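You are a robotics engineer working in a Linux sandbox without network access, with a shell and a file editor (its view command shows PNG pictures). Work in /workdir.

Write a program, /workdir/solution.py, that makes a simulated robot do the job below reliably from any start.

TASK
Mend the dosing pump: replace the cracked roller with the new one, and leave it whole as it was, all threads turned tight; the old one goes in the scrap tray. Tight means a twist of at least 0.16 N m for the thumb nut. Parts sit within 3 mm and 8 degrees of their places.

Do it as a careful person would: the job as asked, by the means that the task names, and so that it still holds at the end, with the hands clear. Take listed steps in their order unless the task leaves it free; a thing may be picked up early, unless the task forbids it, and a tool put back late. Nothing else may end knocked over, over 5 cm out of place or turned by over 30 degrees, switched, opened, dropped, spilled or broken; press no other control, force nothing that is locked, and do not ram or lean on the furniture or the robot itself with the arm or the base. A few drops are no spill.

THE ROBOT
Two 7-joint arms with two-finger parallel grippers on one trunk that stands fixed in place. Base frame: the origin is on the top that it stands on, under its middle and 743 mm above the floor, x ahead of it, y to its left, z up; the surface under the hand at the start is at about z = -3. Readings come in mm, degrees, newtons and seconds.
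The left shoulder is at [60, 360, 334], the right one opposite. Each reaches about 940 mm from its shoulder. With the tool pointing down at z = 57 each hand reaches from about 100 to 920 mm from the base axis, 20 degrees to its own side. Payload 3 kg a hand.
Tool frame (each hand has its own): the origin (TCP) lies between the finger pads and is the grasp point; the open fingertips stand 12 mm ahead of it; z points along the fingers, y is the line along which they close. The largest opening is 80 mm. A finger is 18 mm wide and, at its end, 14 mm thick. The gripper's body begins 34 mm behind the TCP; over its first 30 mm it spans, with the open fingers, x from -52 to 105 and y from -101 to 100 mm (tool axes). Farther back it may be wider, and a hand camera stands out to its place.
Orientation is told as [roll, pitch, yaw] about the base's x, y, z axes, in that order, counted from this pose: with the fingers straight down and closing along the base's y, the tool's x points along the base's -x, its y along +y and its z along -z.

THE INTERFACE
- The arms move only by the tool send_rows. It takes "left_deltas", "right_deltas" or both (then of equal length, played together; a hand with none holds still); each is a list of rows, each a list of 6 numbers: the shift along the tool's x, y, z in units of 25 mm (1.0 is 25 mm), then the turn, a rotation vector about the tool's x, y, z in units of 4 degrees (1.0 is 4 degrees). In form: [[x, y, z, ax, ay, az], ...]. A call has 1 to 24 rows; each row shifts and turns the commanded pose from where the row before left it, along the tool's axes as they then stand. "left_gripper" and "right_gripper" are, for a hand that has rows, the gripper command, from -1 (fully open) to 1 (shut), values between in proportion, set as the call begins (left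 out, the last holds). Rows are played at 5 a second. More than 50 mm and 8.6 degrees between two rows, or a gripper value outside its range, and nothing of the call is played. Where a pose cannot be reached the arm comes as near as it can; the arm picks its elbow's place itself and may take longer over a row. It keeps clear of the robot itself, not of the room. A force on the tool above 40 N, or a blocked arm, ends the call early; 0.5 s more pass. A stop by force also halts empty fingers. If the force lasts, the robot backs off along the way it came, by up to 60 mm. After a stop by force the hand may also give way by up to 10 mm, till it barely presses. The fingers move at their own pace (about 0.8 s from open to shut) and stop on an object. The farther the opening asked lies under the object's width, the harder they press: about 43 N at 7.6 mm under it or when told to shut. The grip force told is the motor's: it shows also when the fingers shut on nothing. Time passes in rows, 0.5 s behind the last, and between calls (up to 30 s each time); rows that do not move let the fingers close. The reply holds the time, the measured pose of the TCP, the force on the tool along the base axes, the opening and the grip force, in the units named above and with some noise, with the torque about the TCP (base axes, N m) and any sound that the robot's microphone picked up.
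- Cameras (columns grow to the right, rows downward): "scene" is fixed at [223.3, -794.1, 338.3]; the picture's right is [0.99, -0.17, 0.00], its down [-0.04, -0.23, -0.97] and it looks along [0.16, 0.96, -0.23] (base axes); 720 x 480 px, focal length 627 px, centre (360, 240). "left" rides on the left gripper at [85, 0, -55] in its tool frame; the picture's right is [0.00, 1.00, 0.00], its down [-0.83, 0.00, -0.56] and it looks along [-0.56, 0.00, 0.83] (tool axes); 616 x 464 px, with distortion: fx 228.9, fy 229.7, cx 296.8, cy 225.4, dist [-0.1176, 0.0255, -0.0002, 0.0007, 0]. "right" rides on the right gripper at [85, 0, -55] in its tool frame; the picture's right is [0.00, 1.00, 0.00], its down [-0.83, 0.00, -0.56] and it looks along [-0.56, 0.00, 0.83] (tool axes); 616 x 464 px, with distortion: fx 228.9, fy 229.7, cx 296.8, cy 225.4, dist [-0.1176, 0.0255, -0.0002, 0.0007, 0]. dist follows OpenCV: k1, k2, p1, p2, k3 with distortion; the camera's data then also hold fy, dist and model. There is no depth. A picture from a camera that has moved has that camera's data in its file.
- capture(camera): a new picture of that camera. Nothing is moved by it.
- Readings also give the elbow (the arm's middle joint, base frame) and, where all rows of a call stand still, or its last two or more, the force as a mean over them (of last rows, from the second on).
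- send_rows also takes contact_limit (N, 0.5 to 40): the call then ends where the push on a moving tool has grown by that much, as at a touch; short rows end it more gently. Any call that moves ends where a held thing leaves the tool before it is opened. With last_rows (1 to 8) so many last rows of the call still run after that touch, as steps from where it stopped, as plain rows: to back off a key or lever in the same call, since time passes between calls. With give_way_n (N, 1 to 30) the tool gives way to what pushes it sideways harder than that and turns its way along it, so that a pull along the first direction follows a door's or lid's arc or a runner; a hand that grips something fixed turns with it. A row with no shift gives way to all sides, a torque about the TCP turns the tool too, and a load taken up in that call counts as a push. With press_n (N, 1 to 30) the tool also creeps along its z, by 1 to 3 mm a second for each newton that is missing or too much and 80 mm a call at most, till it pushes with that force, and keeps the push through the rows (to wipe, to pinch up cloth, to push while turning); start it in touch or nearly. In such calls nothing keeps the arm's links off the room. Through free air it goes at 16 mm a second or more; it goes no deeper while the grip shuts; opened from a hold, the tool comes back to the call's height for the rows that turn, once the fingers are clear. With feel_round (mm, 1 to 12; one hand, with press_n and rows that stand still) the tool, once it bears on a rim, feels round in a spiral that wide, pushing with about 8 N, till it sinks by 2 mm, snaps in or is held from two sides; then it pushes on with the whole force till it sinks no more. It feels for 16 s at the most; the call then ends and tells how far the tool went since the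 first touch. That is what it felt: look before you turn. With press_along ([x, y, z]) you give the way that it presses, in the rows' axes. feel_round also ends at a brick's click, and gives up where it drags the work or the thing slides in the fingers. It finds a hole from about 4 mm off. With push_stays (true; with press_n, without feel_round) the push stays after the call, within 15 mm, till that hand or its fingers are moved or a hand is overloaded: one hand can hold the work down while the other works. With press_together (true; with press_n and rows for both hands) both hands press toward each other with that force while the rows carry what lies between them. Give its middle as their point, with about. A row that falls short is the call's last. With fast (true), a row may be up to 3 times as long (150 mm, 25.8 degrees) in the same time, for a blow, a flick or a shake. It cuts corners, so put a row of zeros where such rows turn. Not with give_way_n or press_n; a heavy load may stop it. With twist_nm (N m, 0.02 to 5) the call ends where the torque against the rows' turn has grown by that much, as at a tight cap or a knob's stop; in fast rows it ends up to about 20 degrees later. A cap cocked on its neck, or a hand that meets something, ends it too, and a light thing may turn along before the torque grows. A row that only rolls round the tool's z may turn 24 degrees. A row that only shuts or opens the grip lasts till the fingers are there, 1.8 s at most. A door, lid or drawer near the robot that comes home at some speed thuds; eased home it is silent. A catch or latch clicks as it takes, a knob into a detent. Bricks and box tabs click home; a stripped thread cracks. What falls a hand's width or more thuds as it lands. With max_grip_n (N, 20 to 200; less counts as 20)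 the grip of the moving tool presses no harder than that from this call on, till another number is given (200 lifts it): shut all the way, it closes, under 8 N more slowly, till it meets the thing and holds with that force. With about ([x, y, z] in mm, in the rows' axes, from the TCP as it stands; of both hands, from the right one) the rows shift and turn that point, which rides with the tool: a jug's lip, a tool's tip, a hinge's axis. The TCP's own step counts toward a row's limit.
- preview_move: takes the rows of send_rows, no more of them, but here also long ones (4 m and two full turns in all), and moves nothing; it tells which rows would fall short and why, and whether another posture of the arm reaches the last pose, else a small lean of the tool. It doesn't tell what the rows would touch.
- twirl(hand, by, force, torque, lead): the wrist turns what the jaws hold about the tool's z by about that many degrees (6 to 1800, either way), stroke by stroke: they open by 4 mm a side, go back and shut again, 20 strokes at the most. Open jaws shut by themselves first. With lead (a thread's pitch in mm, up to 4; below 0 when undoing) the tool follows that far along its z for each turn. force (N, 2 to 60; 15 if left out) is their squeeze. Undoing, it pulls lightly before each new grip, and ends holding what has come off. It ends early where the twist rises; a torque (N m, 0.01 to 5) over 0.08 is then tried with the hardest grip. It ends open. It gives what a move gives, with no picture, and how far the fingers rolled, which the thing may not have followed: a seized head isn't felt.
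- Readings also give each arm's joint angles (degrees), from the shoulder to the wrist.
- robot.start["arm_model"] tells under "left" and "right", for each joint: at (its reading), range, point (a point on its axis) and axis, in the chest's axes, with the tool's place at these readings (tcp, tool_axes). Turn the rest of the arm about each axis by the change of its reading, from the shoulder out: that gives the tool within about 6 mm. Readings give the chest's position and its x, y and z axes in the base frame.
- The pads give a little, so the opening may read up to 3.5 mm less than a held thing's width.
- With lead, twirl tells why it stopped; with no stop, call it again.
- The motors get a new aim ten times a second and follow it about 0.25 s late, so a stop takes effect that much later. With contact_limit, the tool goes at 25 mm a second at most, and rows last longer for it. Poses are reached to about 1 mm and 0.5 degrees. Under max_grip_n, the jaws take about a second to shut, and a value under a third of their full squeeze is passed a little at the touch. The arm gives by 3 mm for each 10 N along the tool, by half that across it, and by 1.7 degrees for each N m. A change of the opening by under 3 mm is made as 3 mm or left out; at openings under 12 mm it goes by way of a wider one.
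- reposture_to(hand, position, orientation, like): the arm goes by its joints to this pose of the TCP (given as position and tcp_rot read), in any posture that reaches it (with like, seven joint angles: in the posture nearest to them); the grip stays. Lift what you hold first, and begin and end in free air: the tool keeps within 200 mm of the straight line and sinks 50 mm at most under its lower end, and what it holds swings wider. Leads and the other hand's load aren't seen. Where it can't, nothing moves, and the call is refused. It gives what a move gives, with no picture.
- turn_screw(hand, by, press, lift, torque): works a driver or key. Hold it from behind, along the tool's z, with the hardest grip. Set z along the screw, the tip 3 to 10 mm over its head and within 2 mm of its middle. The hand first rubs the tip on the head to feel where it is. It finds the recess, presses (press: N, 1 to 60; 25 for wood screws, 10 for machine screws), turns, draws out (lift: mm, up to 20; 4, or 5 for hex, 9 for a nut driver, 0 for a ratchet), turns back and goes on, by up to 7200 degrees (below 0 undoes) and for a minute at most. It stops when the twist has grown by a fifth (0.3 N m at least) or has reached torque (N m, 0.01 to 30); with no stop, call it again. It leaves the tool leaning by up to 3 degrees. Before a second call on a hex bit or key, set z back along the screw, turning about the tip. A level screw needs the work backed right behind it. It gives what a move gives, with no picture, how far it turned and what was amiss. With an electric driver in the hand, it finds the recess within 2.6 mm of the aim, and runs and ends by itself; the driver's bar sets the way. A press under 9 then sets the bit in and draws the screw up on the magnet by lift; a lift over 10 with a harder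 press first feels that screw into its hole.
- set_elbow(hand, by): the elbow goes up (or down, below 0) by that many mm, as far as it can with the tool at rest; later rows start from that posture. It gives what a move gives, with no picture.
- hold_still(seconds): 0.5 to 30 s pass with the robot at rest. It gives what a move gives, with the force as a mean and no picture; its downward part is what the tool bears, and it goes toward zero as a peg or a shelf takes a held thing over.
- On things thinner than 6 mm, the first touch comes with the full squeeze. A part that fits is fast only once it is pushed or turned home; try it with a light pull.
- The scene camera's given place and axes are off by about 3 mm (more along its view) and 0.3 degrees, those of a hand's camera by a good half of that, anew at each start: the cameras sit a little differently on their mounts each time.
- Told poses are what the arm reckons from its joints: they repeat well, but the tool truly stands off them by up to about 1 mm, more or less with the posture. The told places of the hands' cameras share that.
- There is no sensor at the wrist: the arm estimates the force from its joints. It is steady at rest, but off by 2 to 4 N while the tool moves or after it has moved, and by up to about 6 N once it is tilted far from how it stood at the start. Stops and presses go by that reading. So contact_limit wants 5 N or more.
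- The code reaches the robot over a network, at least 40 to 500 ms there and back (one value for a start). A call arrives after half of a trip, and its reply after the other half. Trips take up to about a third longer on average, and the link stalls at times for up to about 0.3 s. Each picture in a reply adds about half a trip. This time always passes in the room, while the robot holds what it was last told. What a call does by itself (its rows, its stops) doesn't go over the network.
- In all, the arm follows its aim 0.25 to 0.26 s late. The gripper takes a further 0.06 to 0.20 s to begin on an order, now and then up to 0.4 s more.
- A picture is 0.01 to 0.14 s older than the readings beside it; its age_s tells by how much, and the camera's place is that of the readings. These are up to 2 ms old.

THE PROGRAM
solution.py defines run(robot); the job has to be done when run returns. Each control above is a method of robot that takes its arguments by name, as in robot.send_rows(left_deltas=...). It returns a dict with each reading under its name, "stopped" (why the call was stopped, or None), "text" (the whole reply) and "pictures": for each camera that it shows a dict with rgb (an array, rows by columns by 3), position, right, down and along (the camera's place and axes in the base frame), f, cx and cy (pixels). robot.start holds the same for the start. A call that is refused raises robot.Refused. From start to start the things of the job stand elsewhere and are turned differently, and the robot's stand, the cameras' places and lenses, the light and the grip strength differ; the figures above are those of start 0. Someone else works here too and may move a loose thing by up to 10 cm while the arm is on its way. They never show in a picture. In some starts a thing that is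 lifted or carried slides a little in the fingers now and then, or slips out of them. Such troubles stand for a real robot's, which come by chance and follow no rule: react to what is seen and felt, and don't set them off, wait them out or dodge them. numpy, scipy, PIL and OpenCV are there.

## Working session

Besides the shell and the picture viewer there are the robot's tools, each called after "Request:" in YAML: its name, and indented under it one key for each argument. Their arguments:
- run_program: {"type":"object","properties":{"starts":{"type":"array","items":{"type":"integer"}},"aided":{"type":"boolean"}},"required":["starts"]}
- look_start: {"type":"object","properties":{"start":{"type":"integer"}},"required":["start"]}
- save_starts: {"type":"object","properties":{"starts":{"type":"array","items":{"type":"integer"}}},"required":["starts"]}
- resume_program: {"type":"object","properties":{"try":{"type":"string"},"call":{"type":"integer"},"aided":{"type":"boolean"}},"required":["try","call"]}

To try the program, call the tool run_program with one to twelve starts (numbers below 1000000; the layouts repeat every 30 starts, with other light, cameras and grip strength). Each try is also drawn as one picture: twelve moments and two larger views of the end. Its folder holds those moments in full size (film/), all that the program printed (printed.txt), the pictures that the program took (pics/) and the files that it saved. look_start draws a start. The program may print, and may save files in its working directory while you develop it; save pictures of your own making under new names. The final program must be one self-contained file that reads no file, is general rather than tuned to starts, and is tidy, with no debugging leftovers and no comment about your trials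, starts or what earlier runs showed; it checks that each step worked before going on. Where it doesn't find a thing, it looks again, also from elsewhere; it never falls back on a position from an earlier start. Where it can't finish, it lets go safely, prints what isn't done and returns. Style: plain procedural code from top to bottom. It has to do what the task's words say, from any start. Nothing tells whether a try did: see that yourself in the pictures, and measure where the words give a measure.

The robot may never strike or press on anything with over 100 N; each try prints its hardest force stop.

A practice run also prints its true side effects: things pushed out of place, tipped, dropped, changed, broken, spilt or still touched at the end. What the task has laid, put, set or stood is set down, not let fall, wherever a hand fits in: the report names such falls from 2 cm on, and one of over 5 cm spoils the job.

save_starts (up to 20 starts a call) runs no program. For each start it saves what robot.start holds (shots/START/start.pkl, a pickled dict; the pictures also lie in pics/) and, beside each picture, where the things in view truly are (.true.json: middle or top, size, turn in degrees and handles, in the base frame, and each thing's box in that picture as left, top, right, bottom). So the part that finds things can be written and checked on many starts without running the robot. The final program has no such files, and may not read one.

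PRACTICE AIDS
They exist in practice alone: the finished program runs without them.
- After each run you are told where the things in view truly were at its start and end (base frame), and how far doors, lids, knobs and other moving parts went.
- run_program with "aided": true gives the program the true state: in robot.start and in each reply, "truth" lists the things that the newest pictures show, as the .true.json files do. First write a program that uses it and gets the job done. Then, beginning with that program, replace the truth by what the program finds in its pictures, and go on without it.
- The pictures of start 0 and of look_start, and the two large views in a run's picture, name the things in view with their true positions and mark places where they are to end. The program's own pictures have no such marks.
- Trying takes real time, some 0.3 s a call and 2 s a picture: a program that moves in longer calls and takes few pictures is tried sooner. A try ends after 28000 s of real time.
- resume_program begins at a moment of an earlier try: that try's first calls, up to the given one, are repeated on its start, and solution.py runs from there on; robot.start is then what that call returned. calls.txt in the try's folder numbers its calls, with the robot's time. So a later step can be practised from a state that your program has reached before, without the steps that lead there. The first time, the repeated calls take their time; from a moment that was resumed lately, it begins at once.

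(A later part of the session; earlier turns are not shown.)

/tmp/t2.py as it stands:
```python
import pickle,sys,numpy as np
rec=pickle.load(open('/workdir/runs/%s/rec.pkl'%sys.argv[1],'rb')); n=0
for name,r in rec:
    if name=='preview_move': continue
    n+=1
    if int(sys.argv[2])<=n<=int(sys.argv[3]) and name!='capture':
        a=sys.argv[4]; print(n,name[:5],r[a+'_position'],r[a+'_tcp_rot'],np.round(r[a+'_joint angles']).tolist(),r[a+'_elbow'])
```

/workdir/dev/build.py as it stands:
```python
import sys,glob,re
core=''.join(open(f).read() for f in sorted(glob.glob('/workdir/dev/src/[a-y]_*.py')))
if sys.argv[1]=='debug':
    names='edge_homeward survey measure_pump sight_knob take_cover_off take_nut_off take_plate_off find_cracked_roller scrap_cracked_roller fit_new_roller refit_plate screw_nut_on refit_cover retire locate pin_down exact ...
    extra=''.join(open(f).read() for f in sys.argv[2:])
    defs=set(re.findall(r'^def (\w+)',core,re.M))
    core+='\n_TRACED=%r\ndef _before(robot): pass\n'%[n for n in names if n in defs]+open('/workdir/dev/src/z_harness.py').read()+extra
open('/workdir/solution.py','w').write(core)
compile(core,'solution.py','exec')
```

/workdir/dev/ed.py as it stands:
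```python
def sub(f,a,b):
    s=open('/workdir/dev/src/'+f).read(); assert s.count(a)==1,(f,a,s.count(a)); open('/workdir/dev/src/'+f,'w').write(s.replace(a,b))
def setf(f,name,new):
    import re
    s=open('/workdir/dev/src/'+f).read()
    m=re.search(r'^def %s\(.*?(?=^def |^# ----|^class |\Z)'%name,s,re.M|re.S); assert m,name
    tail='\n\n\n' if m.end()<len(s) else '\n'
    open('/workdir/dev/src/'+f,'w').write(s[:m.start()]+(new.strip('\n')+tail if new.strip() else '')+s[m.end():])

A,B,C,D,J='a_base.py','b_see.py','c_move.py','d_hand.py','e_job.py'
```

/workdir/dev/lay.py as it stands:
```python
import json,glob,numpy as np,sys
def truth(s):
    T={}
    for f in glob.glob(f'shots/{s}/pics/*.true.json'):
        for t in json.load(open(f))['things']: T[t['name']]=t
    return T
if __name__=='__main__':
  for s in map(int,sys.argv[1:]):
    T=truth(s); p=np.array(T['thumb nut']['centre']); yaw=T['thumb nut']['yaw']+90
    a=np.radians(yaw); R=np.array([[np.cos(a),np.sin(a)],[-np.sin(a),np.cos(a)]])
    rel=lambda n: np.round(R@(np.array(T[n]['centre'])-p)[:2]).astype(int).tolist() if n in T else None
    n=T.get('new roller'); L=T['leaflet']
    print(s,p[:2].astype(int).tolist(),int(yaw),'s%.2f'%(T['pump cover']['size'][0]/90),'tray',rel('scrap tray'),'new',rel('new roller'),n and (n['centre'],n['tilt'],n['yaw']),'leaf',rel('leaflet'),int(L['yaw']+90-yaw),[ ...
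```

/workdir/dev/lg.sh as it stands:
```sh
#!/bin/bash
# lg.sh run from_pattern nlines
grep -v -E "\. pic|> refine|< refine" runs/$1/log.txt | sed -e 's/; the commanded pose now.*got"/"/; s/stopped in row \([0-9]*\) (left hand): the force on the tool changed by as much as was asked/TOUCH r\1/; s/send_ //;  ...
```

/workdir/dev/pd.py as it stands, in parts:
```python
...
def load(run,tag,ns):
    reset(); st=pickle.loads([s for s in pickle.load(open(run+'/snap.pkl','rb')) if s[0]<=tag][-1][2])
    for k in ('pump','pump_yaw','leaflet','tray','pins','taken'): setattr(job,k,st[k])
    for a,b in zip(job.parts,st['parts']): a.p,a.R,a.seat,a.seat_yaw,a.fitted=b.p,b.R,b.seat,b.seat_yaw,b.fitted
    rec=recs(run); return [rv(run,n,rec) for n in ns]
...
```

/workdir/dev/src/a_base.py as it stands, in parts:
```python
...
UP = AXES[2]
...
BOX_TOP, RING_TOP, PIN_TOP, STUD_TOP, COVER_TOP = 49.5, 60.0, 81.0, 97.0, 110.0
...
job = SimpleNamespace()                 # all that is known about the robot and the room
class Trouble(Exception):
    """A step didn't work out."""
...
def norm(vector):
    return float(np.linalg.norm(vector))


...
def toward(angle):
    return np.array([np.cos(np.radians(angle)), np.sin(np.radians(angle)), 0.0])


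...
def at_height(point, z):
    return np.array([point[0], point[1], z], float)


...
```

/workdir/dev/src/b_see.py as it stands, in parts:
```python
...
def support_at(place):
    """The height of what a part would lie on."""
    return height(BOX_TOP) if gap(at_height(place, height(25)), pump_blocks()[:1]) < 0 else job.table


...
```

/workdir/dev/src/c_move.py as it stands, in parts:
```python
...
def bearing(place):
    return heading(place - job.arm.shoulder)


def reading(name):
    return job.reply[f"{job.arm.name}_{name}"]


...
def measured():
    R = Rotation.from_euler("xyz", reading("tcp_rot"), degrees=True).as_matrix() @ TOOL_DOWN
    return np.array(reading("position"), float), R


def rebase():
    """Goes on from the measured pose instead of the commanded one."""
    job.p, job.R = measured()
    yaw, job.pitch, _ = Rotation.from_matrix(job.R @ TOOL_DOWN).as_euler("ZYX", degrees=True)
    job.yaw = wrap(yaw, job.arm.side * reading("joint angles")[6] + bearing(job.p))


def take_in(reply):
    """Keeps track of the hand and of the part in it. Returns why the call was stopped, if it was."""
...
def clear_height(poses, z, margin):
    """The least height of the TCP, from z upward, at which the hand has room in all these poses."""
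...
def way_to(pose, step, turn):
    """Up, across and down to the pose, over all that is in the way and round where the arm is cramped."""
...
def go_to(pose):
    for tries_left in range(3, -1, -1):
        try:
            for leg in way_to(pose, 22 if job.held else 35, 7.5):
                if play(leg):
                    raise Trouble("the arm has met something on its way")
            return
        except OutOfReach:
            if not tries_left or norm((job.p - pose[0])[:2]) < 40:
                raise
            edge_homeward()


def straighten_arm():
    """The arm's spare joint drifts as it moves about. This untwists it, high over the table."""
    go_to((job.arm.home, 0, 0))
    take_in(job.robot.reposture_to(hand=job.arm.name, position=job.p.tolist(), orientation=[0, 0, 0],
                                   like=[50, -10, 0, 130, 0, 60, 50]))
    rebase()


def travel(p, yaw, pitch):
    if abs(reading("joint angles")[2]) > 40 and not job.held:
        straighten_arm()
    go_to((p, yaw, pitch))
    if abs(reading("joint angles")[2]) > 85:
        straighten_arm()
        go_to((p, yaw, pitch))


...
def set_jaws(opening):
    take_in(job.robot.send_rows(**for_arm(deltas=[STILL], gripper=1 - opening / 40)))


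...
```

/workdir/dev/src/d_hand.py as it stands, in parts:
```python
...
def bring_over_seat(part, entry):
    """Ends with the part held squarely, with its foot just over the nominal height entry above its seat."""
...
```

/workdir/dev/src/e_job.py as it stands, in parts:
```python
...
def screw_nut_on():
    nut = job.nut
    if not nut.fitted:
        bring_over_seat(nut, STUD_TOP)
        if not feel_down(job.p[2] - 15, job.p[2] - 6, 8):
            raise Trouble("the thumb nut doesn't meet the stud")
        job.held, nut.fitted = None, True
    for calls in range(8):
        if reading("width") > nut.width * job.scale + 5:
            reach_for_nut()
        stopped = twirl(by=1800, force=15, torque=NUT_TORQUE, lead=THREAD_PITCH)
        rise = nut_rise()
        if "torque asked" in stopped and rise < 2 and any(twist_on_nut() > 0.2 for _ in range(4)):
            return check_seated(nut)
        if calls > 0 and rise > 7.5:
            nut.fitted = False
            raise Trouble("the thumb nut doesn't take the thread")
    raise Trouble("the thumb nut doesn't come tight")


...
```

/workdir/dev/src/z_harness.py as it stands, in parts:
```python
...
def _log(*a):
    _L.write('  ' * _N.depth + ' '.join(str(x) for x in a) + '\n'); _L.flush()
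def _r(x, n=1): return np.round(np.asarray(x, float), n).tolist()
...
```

```bash
cd /workdir/dev && cat > /tmp/p4.py <<'EOF'
exec(open('ed.py').read())
setf(C,'straighten_arm','''
def straighten_arm():
    """The arm's spare joint drifts as it moves about. This untwists it, high over the table."""
    go_to((job.arm.home, 0, 0))
    for farther in (0, 40, 80):
        p = job.arm.home + farther * (toward(bearing(job.arm.home)) + 0.4 * UP)
        with contextlib.suppress(job.robot.Refused):
            take_in(job.robot.reposture_to(hand=job.arm.name, position=p.tolist(), orientation=[0, 0, 0],
                                           like=[50, -10, 0, 130, 0, 60, 50]))
            return rebase()


def arm_twist():
    return abs(reading("joint angles")[2])
''')
setf(C,'travel','''
def travel(p, yaw, pitch):
    if arm_twist() > 40 and not job.held:
        straighten_arm()
    go_to((p, yaw, pitch))
''')
sub(C,"""            for leg in way_to(pose, 22 if job.held else 35, 7.5):
""","""            for leg in way_to(pose, 22 if job.held else 35, 7):
                if norm(measured()[0] - job.p) > 1.5:
                    rebase()
""")
sub(J,"""        bring_over_seat(nut, STUD_TOP)
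""","""        bring_over_seat(nut, STUD_TOP)
        if arm_twist() > 85:
            straighten_arm()
            bring_over_seat(nut, STUD_TOP)
""")
EOF
python /tmp/p4.py
cat > /tmp/t5.py <<'EOF'
import glob,re
# where do real slips happen
for f in sorted(glob.glob('/workdir/runs/0*/log.txt')):
    L=open(f).read().split('\n'); prev=''
    for i,l in enumerate(L):
        if 'has slipped out' in l and 'has slipped out' not in L[i-1]:
            g=[k for k in range(i) if "'gripper': 1.0" in L[k] or 'twirl' in L[k]]
            if not g: continue
            g=g[-1]
            def pos(s): 
                m=re.search(r'\. \d+ (\d+)s.*? (\[[-\d., ]+\])',s); return m and (m[1],m[2])
            nxt=[k for k in L[i:] if '< pin_down True' in k][:1]
            print(f.split('/')[-2],l.split('the ')[1][:14],pos(L[g]),pos(L[i-1]),nxt and re.sub(r'.*?(\[.*?\]).*(truetilt.*)',r'\1 \2',nxt[0]))
EOF
python /tmp/t5.py
```

```text
017_start2 new roller has ('408', '[308.2, 25.3, 108.7]') ('529', '[397.6, 68.2, 97.1]') [379.1, 73.2, 4.3] truetilt 0
018_start2 thumb nut has  ('275', '[308.9, 24.6, 104.8]') ('659', '[299.3, -45.5, 113.9]') [290.3, -76.5, 1.8] truetilt 0
018_start2 thumb nut has  ('275', '[308.9, 24.6, 104.8]') ('1140', '[306.8, -51.2, 117.6]') [296.2, -201.2, 1.8] truetilt 0
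023_start0 new roller has ('334', '[362.5, 100.7, 112.5]') ('545', '[257.5, 67.2, 132.1]') [204.0, 83.1, 7.4] truetilt 169
030_start11 thumb nut has  ('507', '[221.9, 215.0, 12.6]') ('512', '[221.1, 214.7, 122.0]') [228.7, 217.4, 5.2] truetilt 0
032_start16 cover has slip ('61', '[306.3, -17.7, 122.1]') ('69', '[192.9, -151.3, 110.5]') [179.0, -94.2, 71.7] truetilt 0
032_start17 new roller has ('466', '[194.0, 124.0, 20.1]') ('470', '[194.0, 124.5, 111.7]') [193.8, 131.3, 7.4] truetilt 90
032_start17 thumb nut has  ('636', '[367.4, -49.0, 11.5]') ('641', '[366.4, -48.4, 117.2]') [271.7, 0.8, 1.4] truetilt 155
033_start35 thumb nut has  ('289', '[319.9, 12.1, 105.5]') ('297', '[310.4, -111.7, 138.8]') [311.9, -98.6, 4.3] truetilt 0
033_start59 thumb nut has  ('321', '[270.7, 96.6, 111.6]') ('328', '[265.3, 59.5, 143.5]') [527.5, -24.8, 11.3] truetilt 90
034_start52 cover has slip ('982', '[191.8, -36.9, 67.5]') ('987', '[191.0, -36.7, 152.4]') [189.1, -54.6, 65.7] truetilt 0
034_start59 thumb nut has  ('1606', '[274.2, 226.3, 11.1]') ('1610', '[274.0, 225.8, 40.1]') [283.4, 220.0, 3.7] truetilt 0
035_start61 cracked roller ('415', '[350.2, 89.9, 68.0]') ('424', '[495.6, -122.8, 126.3]') [421.0, -146.6, 5.0] truetilt 90
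036_start100 cover has slip ('65', '[363.1, -26.8, 107.6]') ('73', '[418.6, 165.4, 169.8]') [412.7, 147.4, 59.4] truetilt 0
038_start114 cover has slip ('828', '[451.1, -119.8, 71.3]') ('832', '[450.3, -120.0, 103.6]') [455.7, -74.0, 69.6] truetilt 0
038_start116 cover has slip ('82', '[300.3, 74.6, 116.0]') ('89', '[300.1, 74.5, 238.7]') [300.1, 74.3, 113.6] truetilt 0
038_start118 new roller has ('439', '[296.5, 103.0, 21.2]') ('443', '[296.3, 104.0, 60.4]') [301.2, 103.1, 9.5] truetilt 0
038_start119 thumb nut has  ('685', '[197.8, -30.9, 9.8]') ('692', '[197.9, -31.5, 119.9]') [198.8, -30.4, 3.7] truetilt 0
038_start120 thumb nut has  ('554', '[258.3, 27.8, 11.4]') ('560', '[257.4, 27.9, 119.0]') [250.8, 24.5, 5.3] truetilt 0
038_start120 thumb nut has  ('604', '[250.9, 24.5, 12.5]') ('607', '[251.3, 24.7, 25.6]') [251.7, 23.8, 5.3] truetilt 0
```

```bash
cd /workdir/dev && cat > stress2.py <<'EOF'

_lift = lift_clear; _S = SimpleNamespace(rng=None, done={}, p=0.75)
def _before(robot):
    _S.rng = np.random.default_rng(int(robot.start['pictures']['left']['rgb'].sum()) % 100000 + _SEED)
def lift_clear():
    part, rng = job.held, _S.rng
    _lift()
    if part.name in _S.done or part.name not in _WHO: return
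    _S.done[part.name] = 1
    if rng.random() > _S.p: return
    at = job.p + rng.choice([rng.uniform(0, 4), rng.uniform(5, 60)]) * toward(rng.uniform(0, 360))
    go_to((at_height(at, clear_height([(job.p, job.yaw, 0)], at[2], 12)), job.yaw + rng.uniform(-8, 8), rng.uniform(-8, 8)))
    _log('## DROP', part.name, _r(job.p))
    job.held = None; set_jaws(45); take_in(job.robot.hold_still(seconds=1))
    set_jaws(0)
    part.p = at_height(at, support_at(at) + part.foot)
    raise Trouble(f"the {part.name} has slipped (test)")
_SEED = 0; _WHO = ('thumb nut', 'rotor plate', 'cracked roller')
def fit_new_roller(): pass
refit_plate = screw_nut_on = refit_cover = fit_new_roller
EOF
python build.py debug stress2.py
```

```text
(no output)
```

Request:
run_program:
  starts: [100,101,102,103,104,105,106,107]
  aided: true

```text
start 100: the program ran to its end; ended at 496 s after 206 calls; force stops 0; side effects: none; picture: runs/040_start100/film.png
truly, at the start (base frame, mm): new roller middle [263.0, 232.0, 1.0], turned 125.0 degrees; pump roller middle [373.0, -42.0, 52.0], turned -86.0 degrees; pump roller middle [371.0, -11.0, 52.0], turned -86.0 degrees; rotor plate middle [359.0, -28.0, 69.0], turned -86.0 degrees; thumb nut middle [363.0, -27.0, 82.0], turned -86.0 degrees; pump cover middle [363.0, -27.0, 75.0], turned -86.0 degrees; cracked roller middle [345.0, -29.0, 52.0], turned -86.0 degrees; scrap top [381.0, -307.0, -5.0], turned -89.0 degrees; leaflet middle [577.0, -89.0, 132.0], turned -86.0 degrees; scrap tray middle [381.0, -307.0, 5.0], turned -89.0 degrees
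truly, at the end (base frame, mm): new roller middle [263.0, 232.0, 1.0], turned 125.0 degrees; pump roller middle [372.0, -42.0, 52.0], turned -88.0 degrees; pump roller middle [371.0, -11.0, 52.0], turned -85.0 degrees; rotor plate middle [438.0, -27.0, -2.0], turned -15.0 degrees; thumb nut middle [264.0, 42.0, -2.0], turned -136.0 degrees; pump cover middle [430.0, 206.0, 28.0], turned -116.0 degrees; cracked roller middle [383.0, -309.0, 5.0], turned -90.0 degrees; scrap top [381.0, -307.0, -5.0], turned -89.0 degrees; scrap tray middle [381.0, -307.0, 5.0], turned -89.0 degrees; leaflet middle [577.0, -89.0, 132.0], turned -86.0 degrees
Trying again: the rotor plate has slipped (test).
The pump is mended.
clock 495.8 cpu 18

start 101: the program ran to its end; ended at 591 s after 443 calls; force stops 0; side effects: dp worn was dropped, not set down; picture: runs/040_start101/film.png
truly, at the start (base frame, mm): new roller middle [401.0, 152.0, 8.0], turned 134.0 degrees; pump roller middle [293.0, 80.0, 58.0], turned -92.0 degrees; pump roller middle [293.0, 111.0, 58.0], turned -92.0 degrees; rotor plate middle [280.0, 96.0, 76.0], turned -92.0 degrees; thumb nut middle [284.0, 96.0, 88.0], turned -92.0 degrees; pump cover middle [284.0, 96.0, 82.0], turned -92.0 degrees; cracked roller middle [267.0, 96.0, 58.0], turned -92.0 degrees; scrap top [276.0, -184.0, 2.0], turned -95.0 degrees; leaflet middle [590.0, 23.0, 122.0], turned -77.0 degrees
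truly, at the end (base frame, mm): new roller middle [401.0, 152.0, 8.0], turned 134.0 degrees; pump roller middle [293.0, 80.0, 58.0], turned -92.0 degrees; pump roller middle [293.0, 111.0, 58.0], turned -92.0 degrees; rotor plate middle [327.0, 242.0, 5.0], turned -92.0 degrees; thumb nut middle [236.0, -28.0, 5.0], turned 45.0 degrees; pump cover middle [432.0, -93.0, 35.0], turned -92.0 degrees; cracked roller middle [209.0, 32.0, 7.0], turned -45.0 degrees; scrap top [276.0, -184.0, 2.0], turned -95.0 degrees; leaflet middle [590.0, 23.0, 122.0], turned -77.0 degrees; scrap tray middle [276.0, -184.0, 12.0], turned -95.0 degrees
Trying again: the cracked roller has slipped (test).
Trying again: the arm falls short of its aim.
Trying again: the cracked roller is nowhere to be seen.
Trying again: the cracked roller is nowhere to be seen.
Trying again: the scrap tray is nowhere to be seen.
Trying again: the cracked roller is nowhere to be seen.
Trying again: the scrap tray is nowhere to be seen.
Trying again: the scrap tray is nowhere to be seen.
Not done: putting the cracked roller in the scrap tray, fitting the new roller, putting the rotor plate back, screwing the thumb nut tight, putting the cover back.
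clock 590.4 cpu 27

start 102: the program ran to its end; ended at 1683 s after 1013 calls; force stops 1, the hardest at 40 N; side effects: dp worn on the floor; dp worn was dropped, not set down; picture: runs/040_start102/film.png
truly, at the start (base frame, mm): new roller middle [147.0, 118.0, 5.0], turned 95.0 degrees; pump roller middle [284.0, 103.0, 56.0], turned -87.0 degrees; pump roller middle [282.0, 134.0, 56.0], turned -87.0 degrees; rotor plate middle [269.0, 117.0, 73.0], turned -87.0 degrees; thumb nut middle [274.0, 118.0, 86.0], turned -87.0 degrees; pump cover middle [274.0, 118.0, 79.0], turned -87.0 degrees; cracked roller middle [256.0, 117.0, 56.0], turned -87.0 degrees; scrap top [290.0, -162.0, -1.0], turned -90.0 degrees; leaflet middle [559.0, 53.0, 127.0], turned -69.0 degrees
truly, at the end (base frame, mm): new roller middle [147.0, 118.0, 5.0], turned 95.0 degrees; pump roller middle [284.0, 103.0, 56.0], turned -87.0 degrees; pump roller middle [282.0, 134.0, 56.0], turned -87.0 degrees; rotor plate middle [371.0, 171.0, 2.0], turned 1.0 degrees; thumb nut middle [172.0, 115.0, 2.0], turned -51.0 degrees; pump cover middle [429.0, -64.0, 33.0], turned -87.0 degrees; cracked roller middle [-398.0, -152.0, -735.0], turned 87.0 degrees; scrap top [290.0, -162.0, -1.0], turned -90.0 degrees; leaflet middle [559.0, 53.0, 127.0], turned -69.0 degrees; scrap tray middle [290.0, -162.0, 8.0], turned -90.0 degrees
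Trying again: the thumb nut has slipped (test).
Trying again: the rotor plate has slipped (test).
Trying again: the cracked roller has slipped (test).
Trying again: the cracked roller is nowhere to be seen.
Trying again: the cracked roller is nowhere to be seen.
Trying again: the fingers have missed the cracked roller.
Trying again: the cracked roller is nowhere to be seen.
Trying again: the cracked roller is nowhere to be seen.
Trying again: the cracked roller is nowhere to be seen.
Trying again: the cracked roller is nowhere to be seen.
Not done: putting the cracked roller in the scrap tray, fitting the new roller, putting the rotor plate back, screwing the thumb nut tight, putting the cover back.
clock 1682.7 cpu 97

start 103: the program ran to its end; ended at 515 s after 250 calls; force stops 0; side effects: none; picture: runs/040_start103/film.png
truly, at the start (base frame, mm): new roller middle [216.0, 103.0, 7.0], turned 57.0 degrees; pump roller middle [366.0, 118.0, 57.0], turned -93.0 degrees; pump roller middle [367.0, 149.0, 57.0], turned -93.0 degrees; rotor plate middle [353.0, 134.0, 75.0], turned -93.0 degrees; thumb nut middle [358.0, 134.0, 88.0], turned -93.0 degrees; pump cover middle [358.0, 134.0, 81.0], turned -93.0 degrees; cracked roller middle [340.0, 135.0, 57.0], turned -93.0 degrees; scrap top [342.0, -146.0, 0.0], turned -96.0 degrees; leaflet middle [696.0, 114.0, 126.0], turned -94.0 degrees
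truly, at the end (base frame, mm): new roller middle [216.0, 103.0, 7.0], turned 57.0 degrees; pump roller middle [366.0, 118.0, 57.0], turned -93.0 degrees; pump roller middle [368.0, 149.0, 57.0], turned -93.0 degrees; rotor plate middle [563.0, -20.0, 4.0], turned -114.0 degrees; thumb nut middle [363.0, -7.0, 4.0], turned -14.0 degrees; pump cover middle [192.0, -44.0, 34.0], turned -93.0 degrees; cracked roller middle [340.0, -152.0, 10.0], turned -94.0 degrees; scrap top [342.0, -146.0, 0.0], turned -96.0 degrees; scrap tray middle [342.0, -146.0, 10.0], turned -96.0 degrees; leaflet middle [696.0, 114.0, 126.0], turned -94.0 degrees
Trying again: the rotor plate has slipped (test).
Trying again: the cracked roller has slipped (test).
The pump is mended.
clock 515.0 cpu 23

start 104: the program ran to its end; ended at 1039 s after 650 calls; force stops 0; side effects: none; picture: runs/040_start104/film.png
truly, at the start (base frame, mm): new roller middle [363.0, 312.0, 7.0], turned -153.0 degrees; pump roller middle [350.0, -18.0, 61.0], turned -96.0 degrees; pump roller middle [354.0, 14.0, 61.0], turned -96.0 degrees; rotor plate middle [338.0, 0.0, 80.0], turned -96.0 degrees; thumb nut middle [343.0, -1.0, 93.0], turned -96.0 degrees; pump cover middle [343.0, -1.0, 86.0], turned -96.0 degrees; cracked roller middle [324.0, 1.0, 61.0], turned -96.0 degrees; leaflet middle [568.0, 26.0, 130.0], turned -113.0 degrees; scrap tray middle [312.0, -279.0, 10.0], turned -99.0 degrees
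truly, at the end (base frame, mm): new roller middle [363.0, 312.0, 7.0], turned -153.0 degrees; pump roller middle [350.0, -18.0, 61.0], turned -96.0 degrees; pump roller middle [354.0, 14.0, 61.0], turned -96.0 degrees; rotor plate middle [338.0, 0.0, 80.0], turned -96.0 degrees; thumb nut middle [343.0, -1.0, 100.0], turned 152.0 degrees; pump cover middle [449.0, 215.0, 36.0], turned -126.0 degrees; cracked roller middle [324.0, 1.0, 61.0], turned -96.0 degrees; scrap top [312.0, -279.0, 0.0], turned -99.0 degrees; scrap tray middle [312.0, -279.0, 10.0], turned -99.0 degrees; leaflet middle [568.0, 26.0, 130.0], turned -113.0 degrees
Trying again: the thumb nut has slipped (test).
Trying again: the thumb nut is nowhere to be seen.
Trying again: the thumb nut is nowhere to be seen.
Trying again: the thumb nut is nowhere to be seen.
Trying again: the thumb nut is nowhere to be seen.
Trying again: the thumb nut is nowhere to be seen.
Trying again: the thumb nut is nowhere to be seen.
Trying again: the thumb nut is nowhere to be seen.
Not done: taking the thumb nut off, taking the rotor plate off, finding the cracked roller, putting the cracked roller in the scrap tray, fitting the new roller, putting the rotor plate back, screwing the thumb nut tight, putting the cover back.
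clock 1039.3 cpu 123

start 105: the program ran to its end; ended at 908 s after 558 calls; force stops 0; side effects: none; picture: runs/040_start105/film.png
truly, at the start (base frame, mm): new roller middle [267.0, -36.0, 7.0], turned 20.0 degrees; pump roller middle [326.0, 42.0, 58.0], turned -93.0 degrees; pump roller middle [327.0, 75.0, 58.0], turned -93.0 degrees; rotor plate middle [312.0, 59.0, 77.0], turned -93.0 degrees; thumb nut middle [317.0, 59.0, 91.0], turned -93.0 degrees; pump cover middle [317.0, 59.0, 83.0], turned -93.0 degrees; cracked roller middle [298.0, 60.0, 58.0], turned -93.0 degrees; scrap top [305.0, -221.0, -2.0], turned -96.0 degrees; leaflet middle [582.0, 125.0, 137.0], turned -82.0 degrees; scrap tray middle [305.0, -221.0, 7.0], turned -96.0 degrees
truly, at the end (base frame, mm): new roller middle [267.0, -36.0, 7.0], turned 20.0 degrees; pump roller middle [326.0, 42.0, 58.0], turned -93.0 degrees; pump roller middle [327.0, 75.0, 58.0], turned -93.0 degrees; rotor plate middle [312.0, 59.0, 77.0], turned -93.0 degrees; thumb nut middle [317.0, 59.0, 98.0], turned -44.0 degrees; pump cover middle [381.0, 308.0, 34.0], turned 147.0 degrees; cracked roller middle [298.0, 60.0, 58.0], turned -93.0 degrees; scrap top [305.0, -221.0, -2.0], turned -96.0 degrees; scrap tray middle [305.0, -221.0, 7.0], turned -96.0 degrees; leaflet middle [582.0, 125.0, 137.0], turned -82.0 degrees
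Trying again: the thumb nut has slipped (test).
Trying again: the thumb nut is nowhere to be seen.
Trying again: the thumb nut is nowhere to be seen.
Trying again: the thumb nut is nowhere to be seen.
Trying again: the thumb nut is nowhere to be seen.
Trying again: the thumb nut is nowhere to be seen.
Trying again: the thumb nut is nowhere to be seen.
Trying again: the thumb nut is nowhere to be seen.
Not done: taking the thumb nut off, taking the rotor plate off, finding the cracked roller, putting the cracked roller in the scrap tray, fitting the new roller, putting the rotor plate back, screwing the thumb nut tight, putting the cover back.
clock 907.6 cpu 131

start 106: the program ran to its end; ended at 745 s after 422 calls; force stops 0; side effects: none; picture: runs/040_start106/film.png
truly, at the start (base frame, mm): new roller middle [214.0, 145.0, 10.0], turned -96.0 degrees; pump roller middle [317.0, -2.0, 63.0], turned -94.0 degrees; rotor plate middle [302.0, -18.0, 82.0], turned -94.0 degrees; thumb nut middle [306.0, -18.0, 95.0], turned -94.0 degrees; pump cover middle [306.0, -18.0, 88.0], turned -94.0 degrees; cracked roller middle [288.0, -17.0, 63.0], turned -94.0 degrees; scrap top [286.0, -297.0, 4.0], turned -97.0 degrees; leaflet middle [559.0, -160.0, 137.0], turned -106.0 degrees; scrap tray middle [286.0, -297.0, 13.0], turned -97.0 degrees
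truly, at the end (base frame, mm): new roller middle [214.0, 145.0, 10.0], turned -96.0 degrees; pump roller middle [315.0, -34.0, 63.0], turned -93.0 degrees; pump roller middle [317.0, -2.0, 63.0], turned -94.0 degrees; rotor plate middle [287.0, -130.0, 7.0], turned 31.0 degrees; thumb nut middle [204.0, -103.0, 7.0], turned -104.0 degrees; pump cover middle [393.0, 205.0, 39.0], turned -126.0 degrees; cracked roller middle [294.0, -31.0, 66.0], turned -119.0 degrees; scrap top [286.0, -297.0, 4.0], turned -97.0 degrees; leaflet middle [559.0, -160.0, 137.0], turned -106.0 degrees; scrap tray middle [286.0, -297.0, 13.0], turned -97.0 degrees
Trying again: the rotor plate has slipped (test).
Trying again: the cracked roller has slipped (test).
Trying again: the cracked roller is nowhere to be seen.
Trying again: the cracked roller is nowhere to be seen.
Trying again: the cracked roller is nowhere to be seen.
Trying again: the cracked roller is nowhere to be seen.
Trying again: the cracked roller is nowhere to be seen.
Trying again: the cracked roller is nowhere to be seen.
Trying again: the cracked roller is nowhere to be seen.
Not done: putting the cracked roller in the scrap tray, fitting the new roller, putting the rotor plate back, screwing the thumb nut tight, putting the cover back.
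clock 744.5 cpu 50

start 107: the program ran to its end; ended at 473 s after 213 calls; force stops 0; side effects: none; picture: runs/040_start107/film.png
truly, at the start (base frame, mm): new roller middle [265.0, 188.0, 8.0], turned -91.0 degrees; pump roller middle [351.0, 98.0, 60.0], turned -96.0 degrees; pump roller middle [354.0, 130.0, 60.0], turned -96.0 degrees; rotor plate middle [339.0, 115.0, 78.0], turned -96.0 degrees; thumb nut middle [343.0, 115.0, 91.0], turned -96.0 degrees; pump cover middle [343.0, 115.0, 84.0], turned -96.0 degrees; cracked roller middle [325.0, 117.0, 60.0], turned -96.0 degrees; scrap top [313.0, -163.0, 1.0], turned -99.0 degrees; leaflet middle [614.0, 165.0, 127.0], turned -116.0 degrees; scrap tray middle [313.0, -163.0, 11.0], turned -99.0 degrees
truly, at the end (base frame, mm): new roller middle [265.0, 188.0, 8.0], turned -91.0 degrees; pump roller middle [351.0, 98.0, 60.0], turned -96.0 degrees; pump roller middle [354.0, 130.0, 60.0], turned -96.0 degrees; rotor plate middle [367.0, 251.0, 5.0], turned -96.0 degrees; thumb nut middle [240.0, 47.0, 4.0], turned 75.0 degrees; pump cover middle [477.0, -85.0, 36.0], turned -66.0 degrees; cracked roller middle [313.0, -162.0, 12.0], turned -90.0 degrees; scrap top [313.0, -163.0, 1.0], turned -99.0 degrees; scrap tray middle [313.0, -163.0, 11.0], turned -99.0 degrees; leaflet middle [614.0, 165.0, 127.0], turned -116.0 degrees
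Trying again: the rotor plate has slipped (test).
The pump is mended.
clock 473.1 cpu 20
```

```bash
cd /workdir/dev && python sd.py 040; ./lg.sh 040_start101 "## DROP" 75 1 210 | grep -v exact_pose
```

```text
040_start100 OK clock 495.8 cpu 18 
   DROP rotor plate: x (439,-23,-2 t0/0)
040_start101 FAIL clock 590.4 cpu 27 
   DROP cracked roller: x (210,32,8 t90/90) (210,32,8 t90/90) !the arm falls short of its aim x !the arm falls short of its aim !the cracked roller is nowhere to be seen !the arm falls short of its aim !the cracked roller is nowhere to be seen !the arm falls short of its aim (335,248,8 t90/90) !the arm falls short of its aim !the scrap tray is nowhere to be seen !the arm falls short of its aim x !the arm falls short of its aim !the cracked roller is nowhere to be seen !the arm falls short of its aim (335,249,8 t90/90) !the arm falls short of its aim !the scrap tray is nowhere to be seen !the arm falls short of its aim (335,247,8 t90/90) !the arm falls short of its aim !the scrap tray is nowhere to be seen
040_start102 FAIL clock 1682.7 cpu 97 FORCE40 
   DROP thumb nut: x x x x x x x (173,114,3 t18/0) 
   DROP rotor plate: x (370,161,3 t180/180) 
   DROP cracked roller: x x x x x x x x x !the cracked roller is nowhere to be seen x x x x !the cracked roller is nowhere to be seen x x (354,156,6 t0/0) x (354,156,6 t0/0) !the fingers have missed the cracked roller x x x x x x x x !the cracked roller is nowhere to be seen x x x x !the cracked roller is nowhere to be seen x x x x x x !the cracked roller is nowhere to be seen x x x !the cracked roller is nowhere to be seen
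040_start103 OK clock 515.0 cpu 23 
   DROP rotor plate: x (568,-23,4 t0/0) 
   DROP cracked roller: x (407,24,7 t90/90) (407,24,7 t90/90) (341,-152,7 t90/90)
040_start104 FAIL clock 1039.3 cpu 123 
   DROP thumb nut: x x x x x x x x x x !the thumb nut is nowhere to be seen x x x x x x !the thumb nut is nowhere to be seen x x x x x x !the thumb nut is nowhere to be seen x x x x x x !the thumb nut is nowhere to be seen x x x x x x !the thumb nut is nowhere to be seen x x x x x x !the thumb nut is nowhere to be seen x x x x x x !the thumb nut is nowhere to be seen
040_start105 FAIL clock 907.6 cpu 131 
   DROP thumb nut: x x x x x x x x x !the thumb nut is nowhere to be seen x x x x x x !the thumb nut is nowhere to be seen x x x x x x !the thumb nut is nowhere to be seen x x x x x !the thumb nut is nowhere to be seen x x x x x x !the thumb nut is nowhere to be seen x x x x x !the thumb nut is nowhere to be seen x x x x x !the thumb nut is nowhere to be seen
040_start106 FAIL clock 744.5 cpu 50 
   DROP rotor plate: x (290,-133,8 t180/180) 
   DROP cracked roller: x x !the cracked roller is nowhere to be seen x x !the cracked roller is nowhere to be seen x x !the cracked roller is nowhere to be seen x !the cracked roller is nowhere to be seen x !the cracked roller is nowhere to be seen x x !the cracked roller is nowhere to be seen x x !the cracked roller is nowhere to be seen
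040_start107 OK clock 473.1 cpu 20 
   DROP rotor plate: (344,115,78 t0/0) (344,114,78 t0/0)
## DROP cracked roller [255.5, 103.4, 126.3]
. 146 350s R 1 {'gripper': -0.12} [255.4, 103.2, 126.7] [0.1, 6.2, 6.9]  F [-0.0, 1.0, -1.0] w 44.6   
. 147 352s R hold_ 0 {'seconds': 1.0} [255.4, 103.2, 126.8] [0.1, 6.2, 6.9]  F [-0.0, 1.0, -1.0] w 44.6 T0.21  
. 148 353s R 1 {'gripper': 1.0} [255.4, 103.2, 126.7] [0.1, 6.2, 6.9]  F [-0.0, 1.0, -1.0] w 0.0   
!! TROUBLE the cracked roller has slipped (test)
!! TROUBLE the cracked roller has slipped (test)
> draw_back @151
. 149 354s R 1 {'gripper': 0.65} [255.4, 103.2, 126.7] [0.1, 6.2, 6.9]  F [-0.0, 1.0, -1.0] w 14.0   
. 150 357s R 10  [255.4, 103.6, 157.0] [0.1, 6.2, 6.9]  F [-2.0, 2.0, 0.0] w 14.0   
> scrap_cracked_roller @153
> locate cracked roller @153
> pin_down cracked roller [255.5, 103.4, 55.7] 
. 151 359s R 4  [340.6, 168.7, 156.9] [-0.1, 0.2, -0.1]  F [-2.0, -1.0, -1.0] w 14.0   
. 152 360s R 1  [340.7, 168.9, 131.5] [0.1, 0.0, -0.1]  F [-3.0, 0.0, -0.0] w 14.0   
. 154 362s R 4  [340.7, 38.0, 131.2] [0.3, 0.0, -0.1]  F [-1.0, 1.0, -1.0] w 14.0   
. 156 363s R 2  [340.8, 103.6, 130.4] [-0.1, 0.1, -0.1]  F [-0.0, 0.0, -0.0] w 14.0   
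< pin_down False EST cracked roller [255.5, 103.4, 55.7] err [46.5, 71.4, 48.7] truetilt 90
. 158 366s R 3  [340.8, 103.6, 226.0] [0.1, 0.0, -0.1]  F [-1.0, 0.0, -1.0] w 14.0   
. 159 368s R 4  [313.8, 168.9, 225.5] [-0.1, 22.2, 0.4]  F [-2.0, -2.0, 1.0] w 14.0   
. 161 370s R 4  [313.6, 38.5, 225.5] [0.2, 22.1, 0.3]  F [-0.0, 1.0, 1.0] w 14.0   
. 163 371s R 2  [313.6, 103.7, 225.5] [-0.2, 22.1, 0.2]  F [-3.0, -1.0, 0.0] w 14.0   
> sightings cracked roller [view,view,view] 
< sightings [[208.6, 31.5, 8.3],[318.7, 241.6, -0.9],[334.8, 226.6, 7.5]] 
> pin_down cracked roller [208.6, 31.5, 8.3] 
. 165 374s R 4  [292.7, 98.0, 226.4] [0.0, 0.3, 0.5]  F [-2.0, -1.0, -0.0] w 14.0   
. 166 375s R 4  [293.3, 97.4, 119.7] [0.0, 0.4, 0.5]  F [-1.0, -1.0, 0.0] w 14.0   
. 168 377s R 4  [294.5, -33.0, 118.7] [0.1, 0.4, 0.5]  F [-1.0, -0.0, -0.0] w 14.0   
. 169 378s R 2  [294.7, -32.4, 83.5] [-0.1, 0.4, 0.5]  F [-2.0, 2.0, 0.0] w 14.0   
. 171 380s R 2  [293.5, 33.1, 82.8] [-0.3, 0.4, 0.5]  F [-1.0, 1.0, -1.0] w 14.0   
< pin_down True EST cracked roller [209.6, 31.7, 7.7] err [0.6, -0.3, 0.7] truetilt 90
> look_at_tray 
. 173 382s R 1  [293.7, 32.3, 92.2] [-0.1, 0.4, 0.5]  F [-1.0, -0.0, -0.0] w 14.0   
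. 174 384s R 6  [345.1, -139.4, 92.6] [0.2, 23.5, 31.3]  F [-2.0, -0.0, -1.0] w 14.0   
> find_tray [view] 
< find_tray True 
> locate cracked roller @178
> pin_down cracked roller [209.6, 31.7, 7.7] 
. 176 385s R 1  [345.1, -138.6, 119.4] [0.0, 23.5, 31.4]  F [-2.0, -2.0, -0.0] w 14.0   
. 177 388s R 8  [294.0, 97.6, 119.3] [0.1, -0.1, 0.4]  F [-1.0, -2.0, 0.0] w 14.0   
. 179 390s R 4  [295.2, -33.1, 118.4] [0.4, 0.0, 0.6]  F [-0.0, -0.0, -0.0] w 14.0   
. 180 391s R 2  [295.4, -32.4, 82.9] [0.1, 0.1, 0.5]  F [-0.0, -0.0, 1.0] w 14.0   
. 182 392s R 2  [294.7, 32.5, 82.6] [-0.2, 0.1, 0.5]  F [-2.0, -1.0, 0.0] w 14.0   
< pin_down True EST cracked roller [209.5, 31.6, 7.7] err [0.5, -0.4, 0.7] truetilt 90
> pick_up cracked roller @186
. 184 395s R 1 {'gripper': 0.22} [294.9, 32.1, 82.9] [0.1, 0.1, 0.5]  F [-1.0, -1.0, 0.0] w 31.1   
> choose_grip cracked roller 
< choose_grip [[[205.5, 27.7, 14.7],44.33,-30.00],17.26,31.26] 
. 185 396s R 1  [295.3, 32.3, 101.4] [0.1, 0.1, 0.5]  F [-2.0, 1.0, -1.0] w 31.1   
. 186 400s R 8  [190.3, 13.0, 101.0] [-0.2, -30.1, 44.8]  F [0.0, 1.0, 0.0] w 31.1   
. 187 402s R 2  [191.4, 13.3, 51.4] [-0.2, -30.1, 44.5]  F [0.0, 3.0, 0.0] w 31.1   
. 188 402s R 1  [193.8, 16.1, 44.7] [-0.2, -30.0, 44.6]  F [-1.0, 1.0, -0.0] w 31.1   
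. 189 403s R 1  [192.8, 15.9, 44.8] [-0.1, -30.0, 44.6]  F [-2.0, 1.0, -1.0] w 31.1   
. 190 404s R 1  [194.0, 15.7, 44.7] [-0.1, -30.0, 44.1] q[124.0, 35.0, -42.0] F [-0.0, 1.0, -1.0] w 31.1   
. 191 405s R 1  [194.0, 15.6, 44.6] [-0.1, -30.0, 44.1] q[124.0, 35.0, -42.0] F [-0.0, 1.0, -1.0] w 31.1   
> still_there cracked roller 
< still_there True 
. 193 407s R 12 {'limit': 7.0} [196.1, 18.9, 40.2] [-0.1, -30.0, 44.1]  F [-1.0, 0.0, -2.0] w 31.1  ['right hand out of reach, approached as far as the arm can: row 3 (row 3: joint 6 at its end (1 is at the sho
!! TROUBLE the arm falls short of its aim
!! TROUBLE the arm falls short of its aim
> draw_back @197
. 194 410s R 10  [196.3, 18.4, 70.3] [-0.1, -30.0, 44.1] q[123.0, 27.0, -41.0] F [0.0, -1.0, 0.0] w 31.1   
> scrap_cracked_roller @198
> locate cracked roller @198
> pin_down cracked roller [209.5, 31.6, 7.7] 
> straighten_arm 
. 195 413s R 8  [197.1, 18.8, 163.6] [0.3, -29.8, 44.0] q[163.0, 31.0, -102.0] F [-1.0, -2.0, -1.0] w 31.1  ['right hand out of reach, approached as far as the arm can: row 3 (row 3: joint 1, 7 at its end (1 is
> edge_homeward 
. 196 415s R 6  [248.5, -11.6, 193.4] [-0.1, -30.1, 43.7] q[159.0, 32.0, -111.0] F [-0.0, 0.0, -0.0] w 31.1   
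. 197 416s R 5  [249.4, -11.7, 212.6] [-0.1, -30.1, 44.2] q[158.0, 40.0, -111.0] F [-0.0, 1.0, -2.0] w 31.1  ['right hand out of reach, approached as far as the arm can: row 1 (row 1: joint 6, 7 at its end (1 i
```

```bash
cd /workdir/dev && python /tmp/t2.py 040_start101 184 232 right | cut -c1-130; python - <<'EOF'
import pickle
s=pickle.load(open('/workdir/shots/1/start.pkl','rb'))
for a in ('left','right'):
    m=s['arm_model'][a]; print([j['range'] for j in (m['joints'] if 'joints' in m else m)] if isinstance(m,(list,dict)) else m)
EOF
```

```text
184 send_ [294.9, 32.1, 82.9] [0.1, 0.1, 0.5] [51.0, 14.0, 7.0, 145.0, -5.0, 21.0, 62.0] [151.0, -231.8, 619.9]
185 send_ [295.3, 32.3, 101.4] [0.1, 0.1, 0.5] [50.0, 11.0, 8.0, 146.0, -4.0, 23.0, 61.0] [141.0, -243.9, 628.0]
186 send_ [190.3, 13.0, 101.0] [-0.2, -30.1, 44.8] [126.0, 17.0, -40.0, 168.0, 25.0, -25.0, 20.0] [10.9, -205.1, 617.0]
187 send_ [191.4, 13.3, 51.4] [-0.2, -30.1, 44.5] [115.0, 30.0, -31.0, 165.0, 12.0, -33.0, 35.0] [5.9, -145.0, 573.9]
188 send_ [193.8, 16.1, 44.7] [-0.2, -30.0, 44.6] [122.0, 34.0, -40.0, 164.0, 0.0, -33.0, 46.0] [-14.9, -137.2, 560.0]
189 send_ [192.8, 15.9, 44.8] [-0.1, -30.0, 44.6] [122.0, 34.0, -40.0, 164.0, 0.0, -33.0, 46.0] [-15.9, -137.0, 560.1]
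190 send_ [194.0, 15.7, 44.7] [-0.1, -30.0, 44.1] [124.0, 35.0, -42.0, 164.0, -2.0, -33.0, 49.0] [-22.9, -136.8, 556.8]
191 send_ [194.0, 15.6, 44.6] [-0.1, -30.0, 44.1] [124.0, 35.0, -42.0, 164.0, -2.0, -33.0, 49.0] [-22.9, -136.8, 556.8]
193 send_ [196.1, 18.9, 40.2] [-0.1, -30.0, 44.1] [118.0, 34.0, -36.0, 163.0, 4.0, -33.0, 43.0] [-7.0, -132.0, 557.9]
194 send_ [196.3, 18.4, 70.3] [-0.1, -30.0, 44.1] [123.0, 27.0, -41.0, 165.0, 7.0, -28.0, 38.0] [-4.0, -164.9, 588.1]
195 send_ [197.1, 18.8, 163.6] [0.3, -29.8, 44.0] [163.0, 31.0, -102.0, 156.0, -89.0, -19.0, 117.0] [-56.0, -238.9, 614.1]
196 send_ [248.5, -11.6, 193.4] [-0.1, -30.1, 43.7] [159.0, 32.0, -111.0, 156.0, -96.0, -25.0, 114.0] [-47.0, -236.8, 616.8]
197 send_ [249.4, -11.7, 212.6] [-0.1, -30.1, 44.2] [158.0, 40.0, -111.0, 154.0, -100.0, -33.0, 119.0] [-74.7, -220.9, 597.0]
198 send_ [309.7, -12.8, 241.6] [0.2, -30.5, 44.1] [148.0, 32.0, -111.0, 146.0, -108.0, -33.0, 119.0] [-22.0, -217.1, 615.9]
199 send_ [309.7, -12.9, 241.5] [0.2, -30.5, 44.1] [148.0, 32.0, -111.0, 146.0, -108.0, -33.0, 119.0] [-22.0, -217.1, 615.9]
201 send_ [310.2, -13.9, 245.0] [0.6, -30.9, 43.9] [148.0, 32.0, -112.0, 146.0, -108.0, -33.0, 118.0] [-22.0, -220.0, 616.9]
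203 send_ [310.5, -13.5, 248.1] [0.2, -31.2, 44.6] [150.0, 32.0, -113.0, 146.0, -108.0, -33.0, 119.0] [-23.0, -222.9, 618.9]
205 send_ [310.4, -14.8, 250.8] [0.5, -31.6, 44.5] [150.0, 32.0, -114.0, 146.0, -108.0, -33.0, 118.0] [-24.0, -225.0, 619.9]
207 send_ [311.2, -15.0, 254.6] [0.6, -31.6, 44.4] [151.0, 32.0, -115.0, 146.0, -110.0, -33.0, 119.0] [-24.0, -226.9, 620.1]
209 send_ [311.8, -15.0, 257.4] [0.5, -32.3, 44.5] [152.0, 32.0, -116.0, 146.0, -109.0, -33.0, 118.0] [-26.0, -230.1, 621.0]
211 send_ [311.9, -15.6, 260.3] [0.4, -32.3, 45.0] [152.0, 32.0, -116.0, 146.0, -109.0, -33.0, 118.0] [-27.0, -229.9, 621.0]
213 send_ [312.1, -16.5, 262.9] [0.5, -32.3, 44.9] [153.0, 32.0, -117.0, 146.0, -111.0, -33.0, 119.0] [-24.8, -232.9, 622.9]
215 send_ [312.1, -16.7, 266.0] [0.4, -33.0, 45.0] [154.0, 32.0, -118.0, 146.0, -110.0, -33.0, 119.0] [-28.9, -234.9, 623.0]
217 send_ [312.8, -17.6, 270.0] [0.5, -33.1, 45.0] [155.0, 32.0, -119.0, 146.0, -112.0, -33.0, 120.0] [-26.9, -238.8, 625.0]
219 send_ [313.0, -17.3, 273.0] [0.5, -33.7, 45.3] [156.0, 32.0, -120.0, 146.0, -111.0, -33.0, 119.0] [-29.0, -241.0, 625.1]
221 send_ [313.5, -18.7, 275.7] [0.8, -34.1, 45.2] [156.0, 32.0, -122.0, 146.0, -110.0, -33.0, 118.0] [-30.0, -243.0, 626.1]
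223 send_ [313.7, -18.5, 278.0] [0.8, -34.1, 45.2] [156.0, 32.0, -122.0, 146.0, -111.0, -34.0, 118.0] [-31.0, -242.2, 624.9]
225 send_ [313.9, -19.2, 281.6] [0.3, -34.4, 45.4] [158.0, 32.0, -123.0, 146.0, -112.0, -33.0, 120.0] [-30.9, -247.0, 627.0]
227 send_ [314.2, -19.6, 284.5] [0.7, -34.8, 45.7] [158.0, 31.0, -124.0, 146.0, -112.0, -33.0, 119.0] [-30.8, -250.0, 628.0]
229 send_ [314.8, -20.5, 288.1] [-0.1, -35.3, 45.7] [158.0, 33.0, -124.0, 146.0, -112.0, -33.0, 119.0] [-37.9, -247.8, 625.0]
230 send_ [315.8, -20.7, 291.2] [0.3, -35.7, 46.0] [159.0, 32.0, -125.0, 146.0, -111.0, -33.0, 118.0] [-36.1, -250.9, 627.1]
232 send_ [315.4, -21.8, 294.0] [-0.2, -36.0, 46.3] [160.0, 32.0, -126.0, 146.0, -112.0, -33.0, 119.0] [-37.2, -255.0, 627.1]Traceback (most recent call last):
  File "<stdin>", line 4, in <module>
TypeError: string indices must be integers, not 'str'
```

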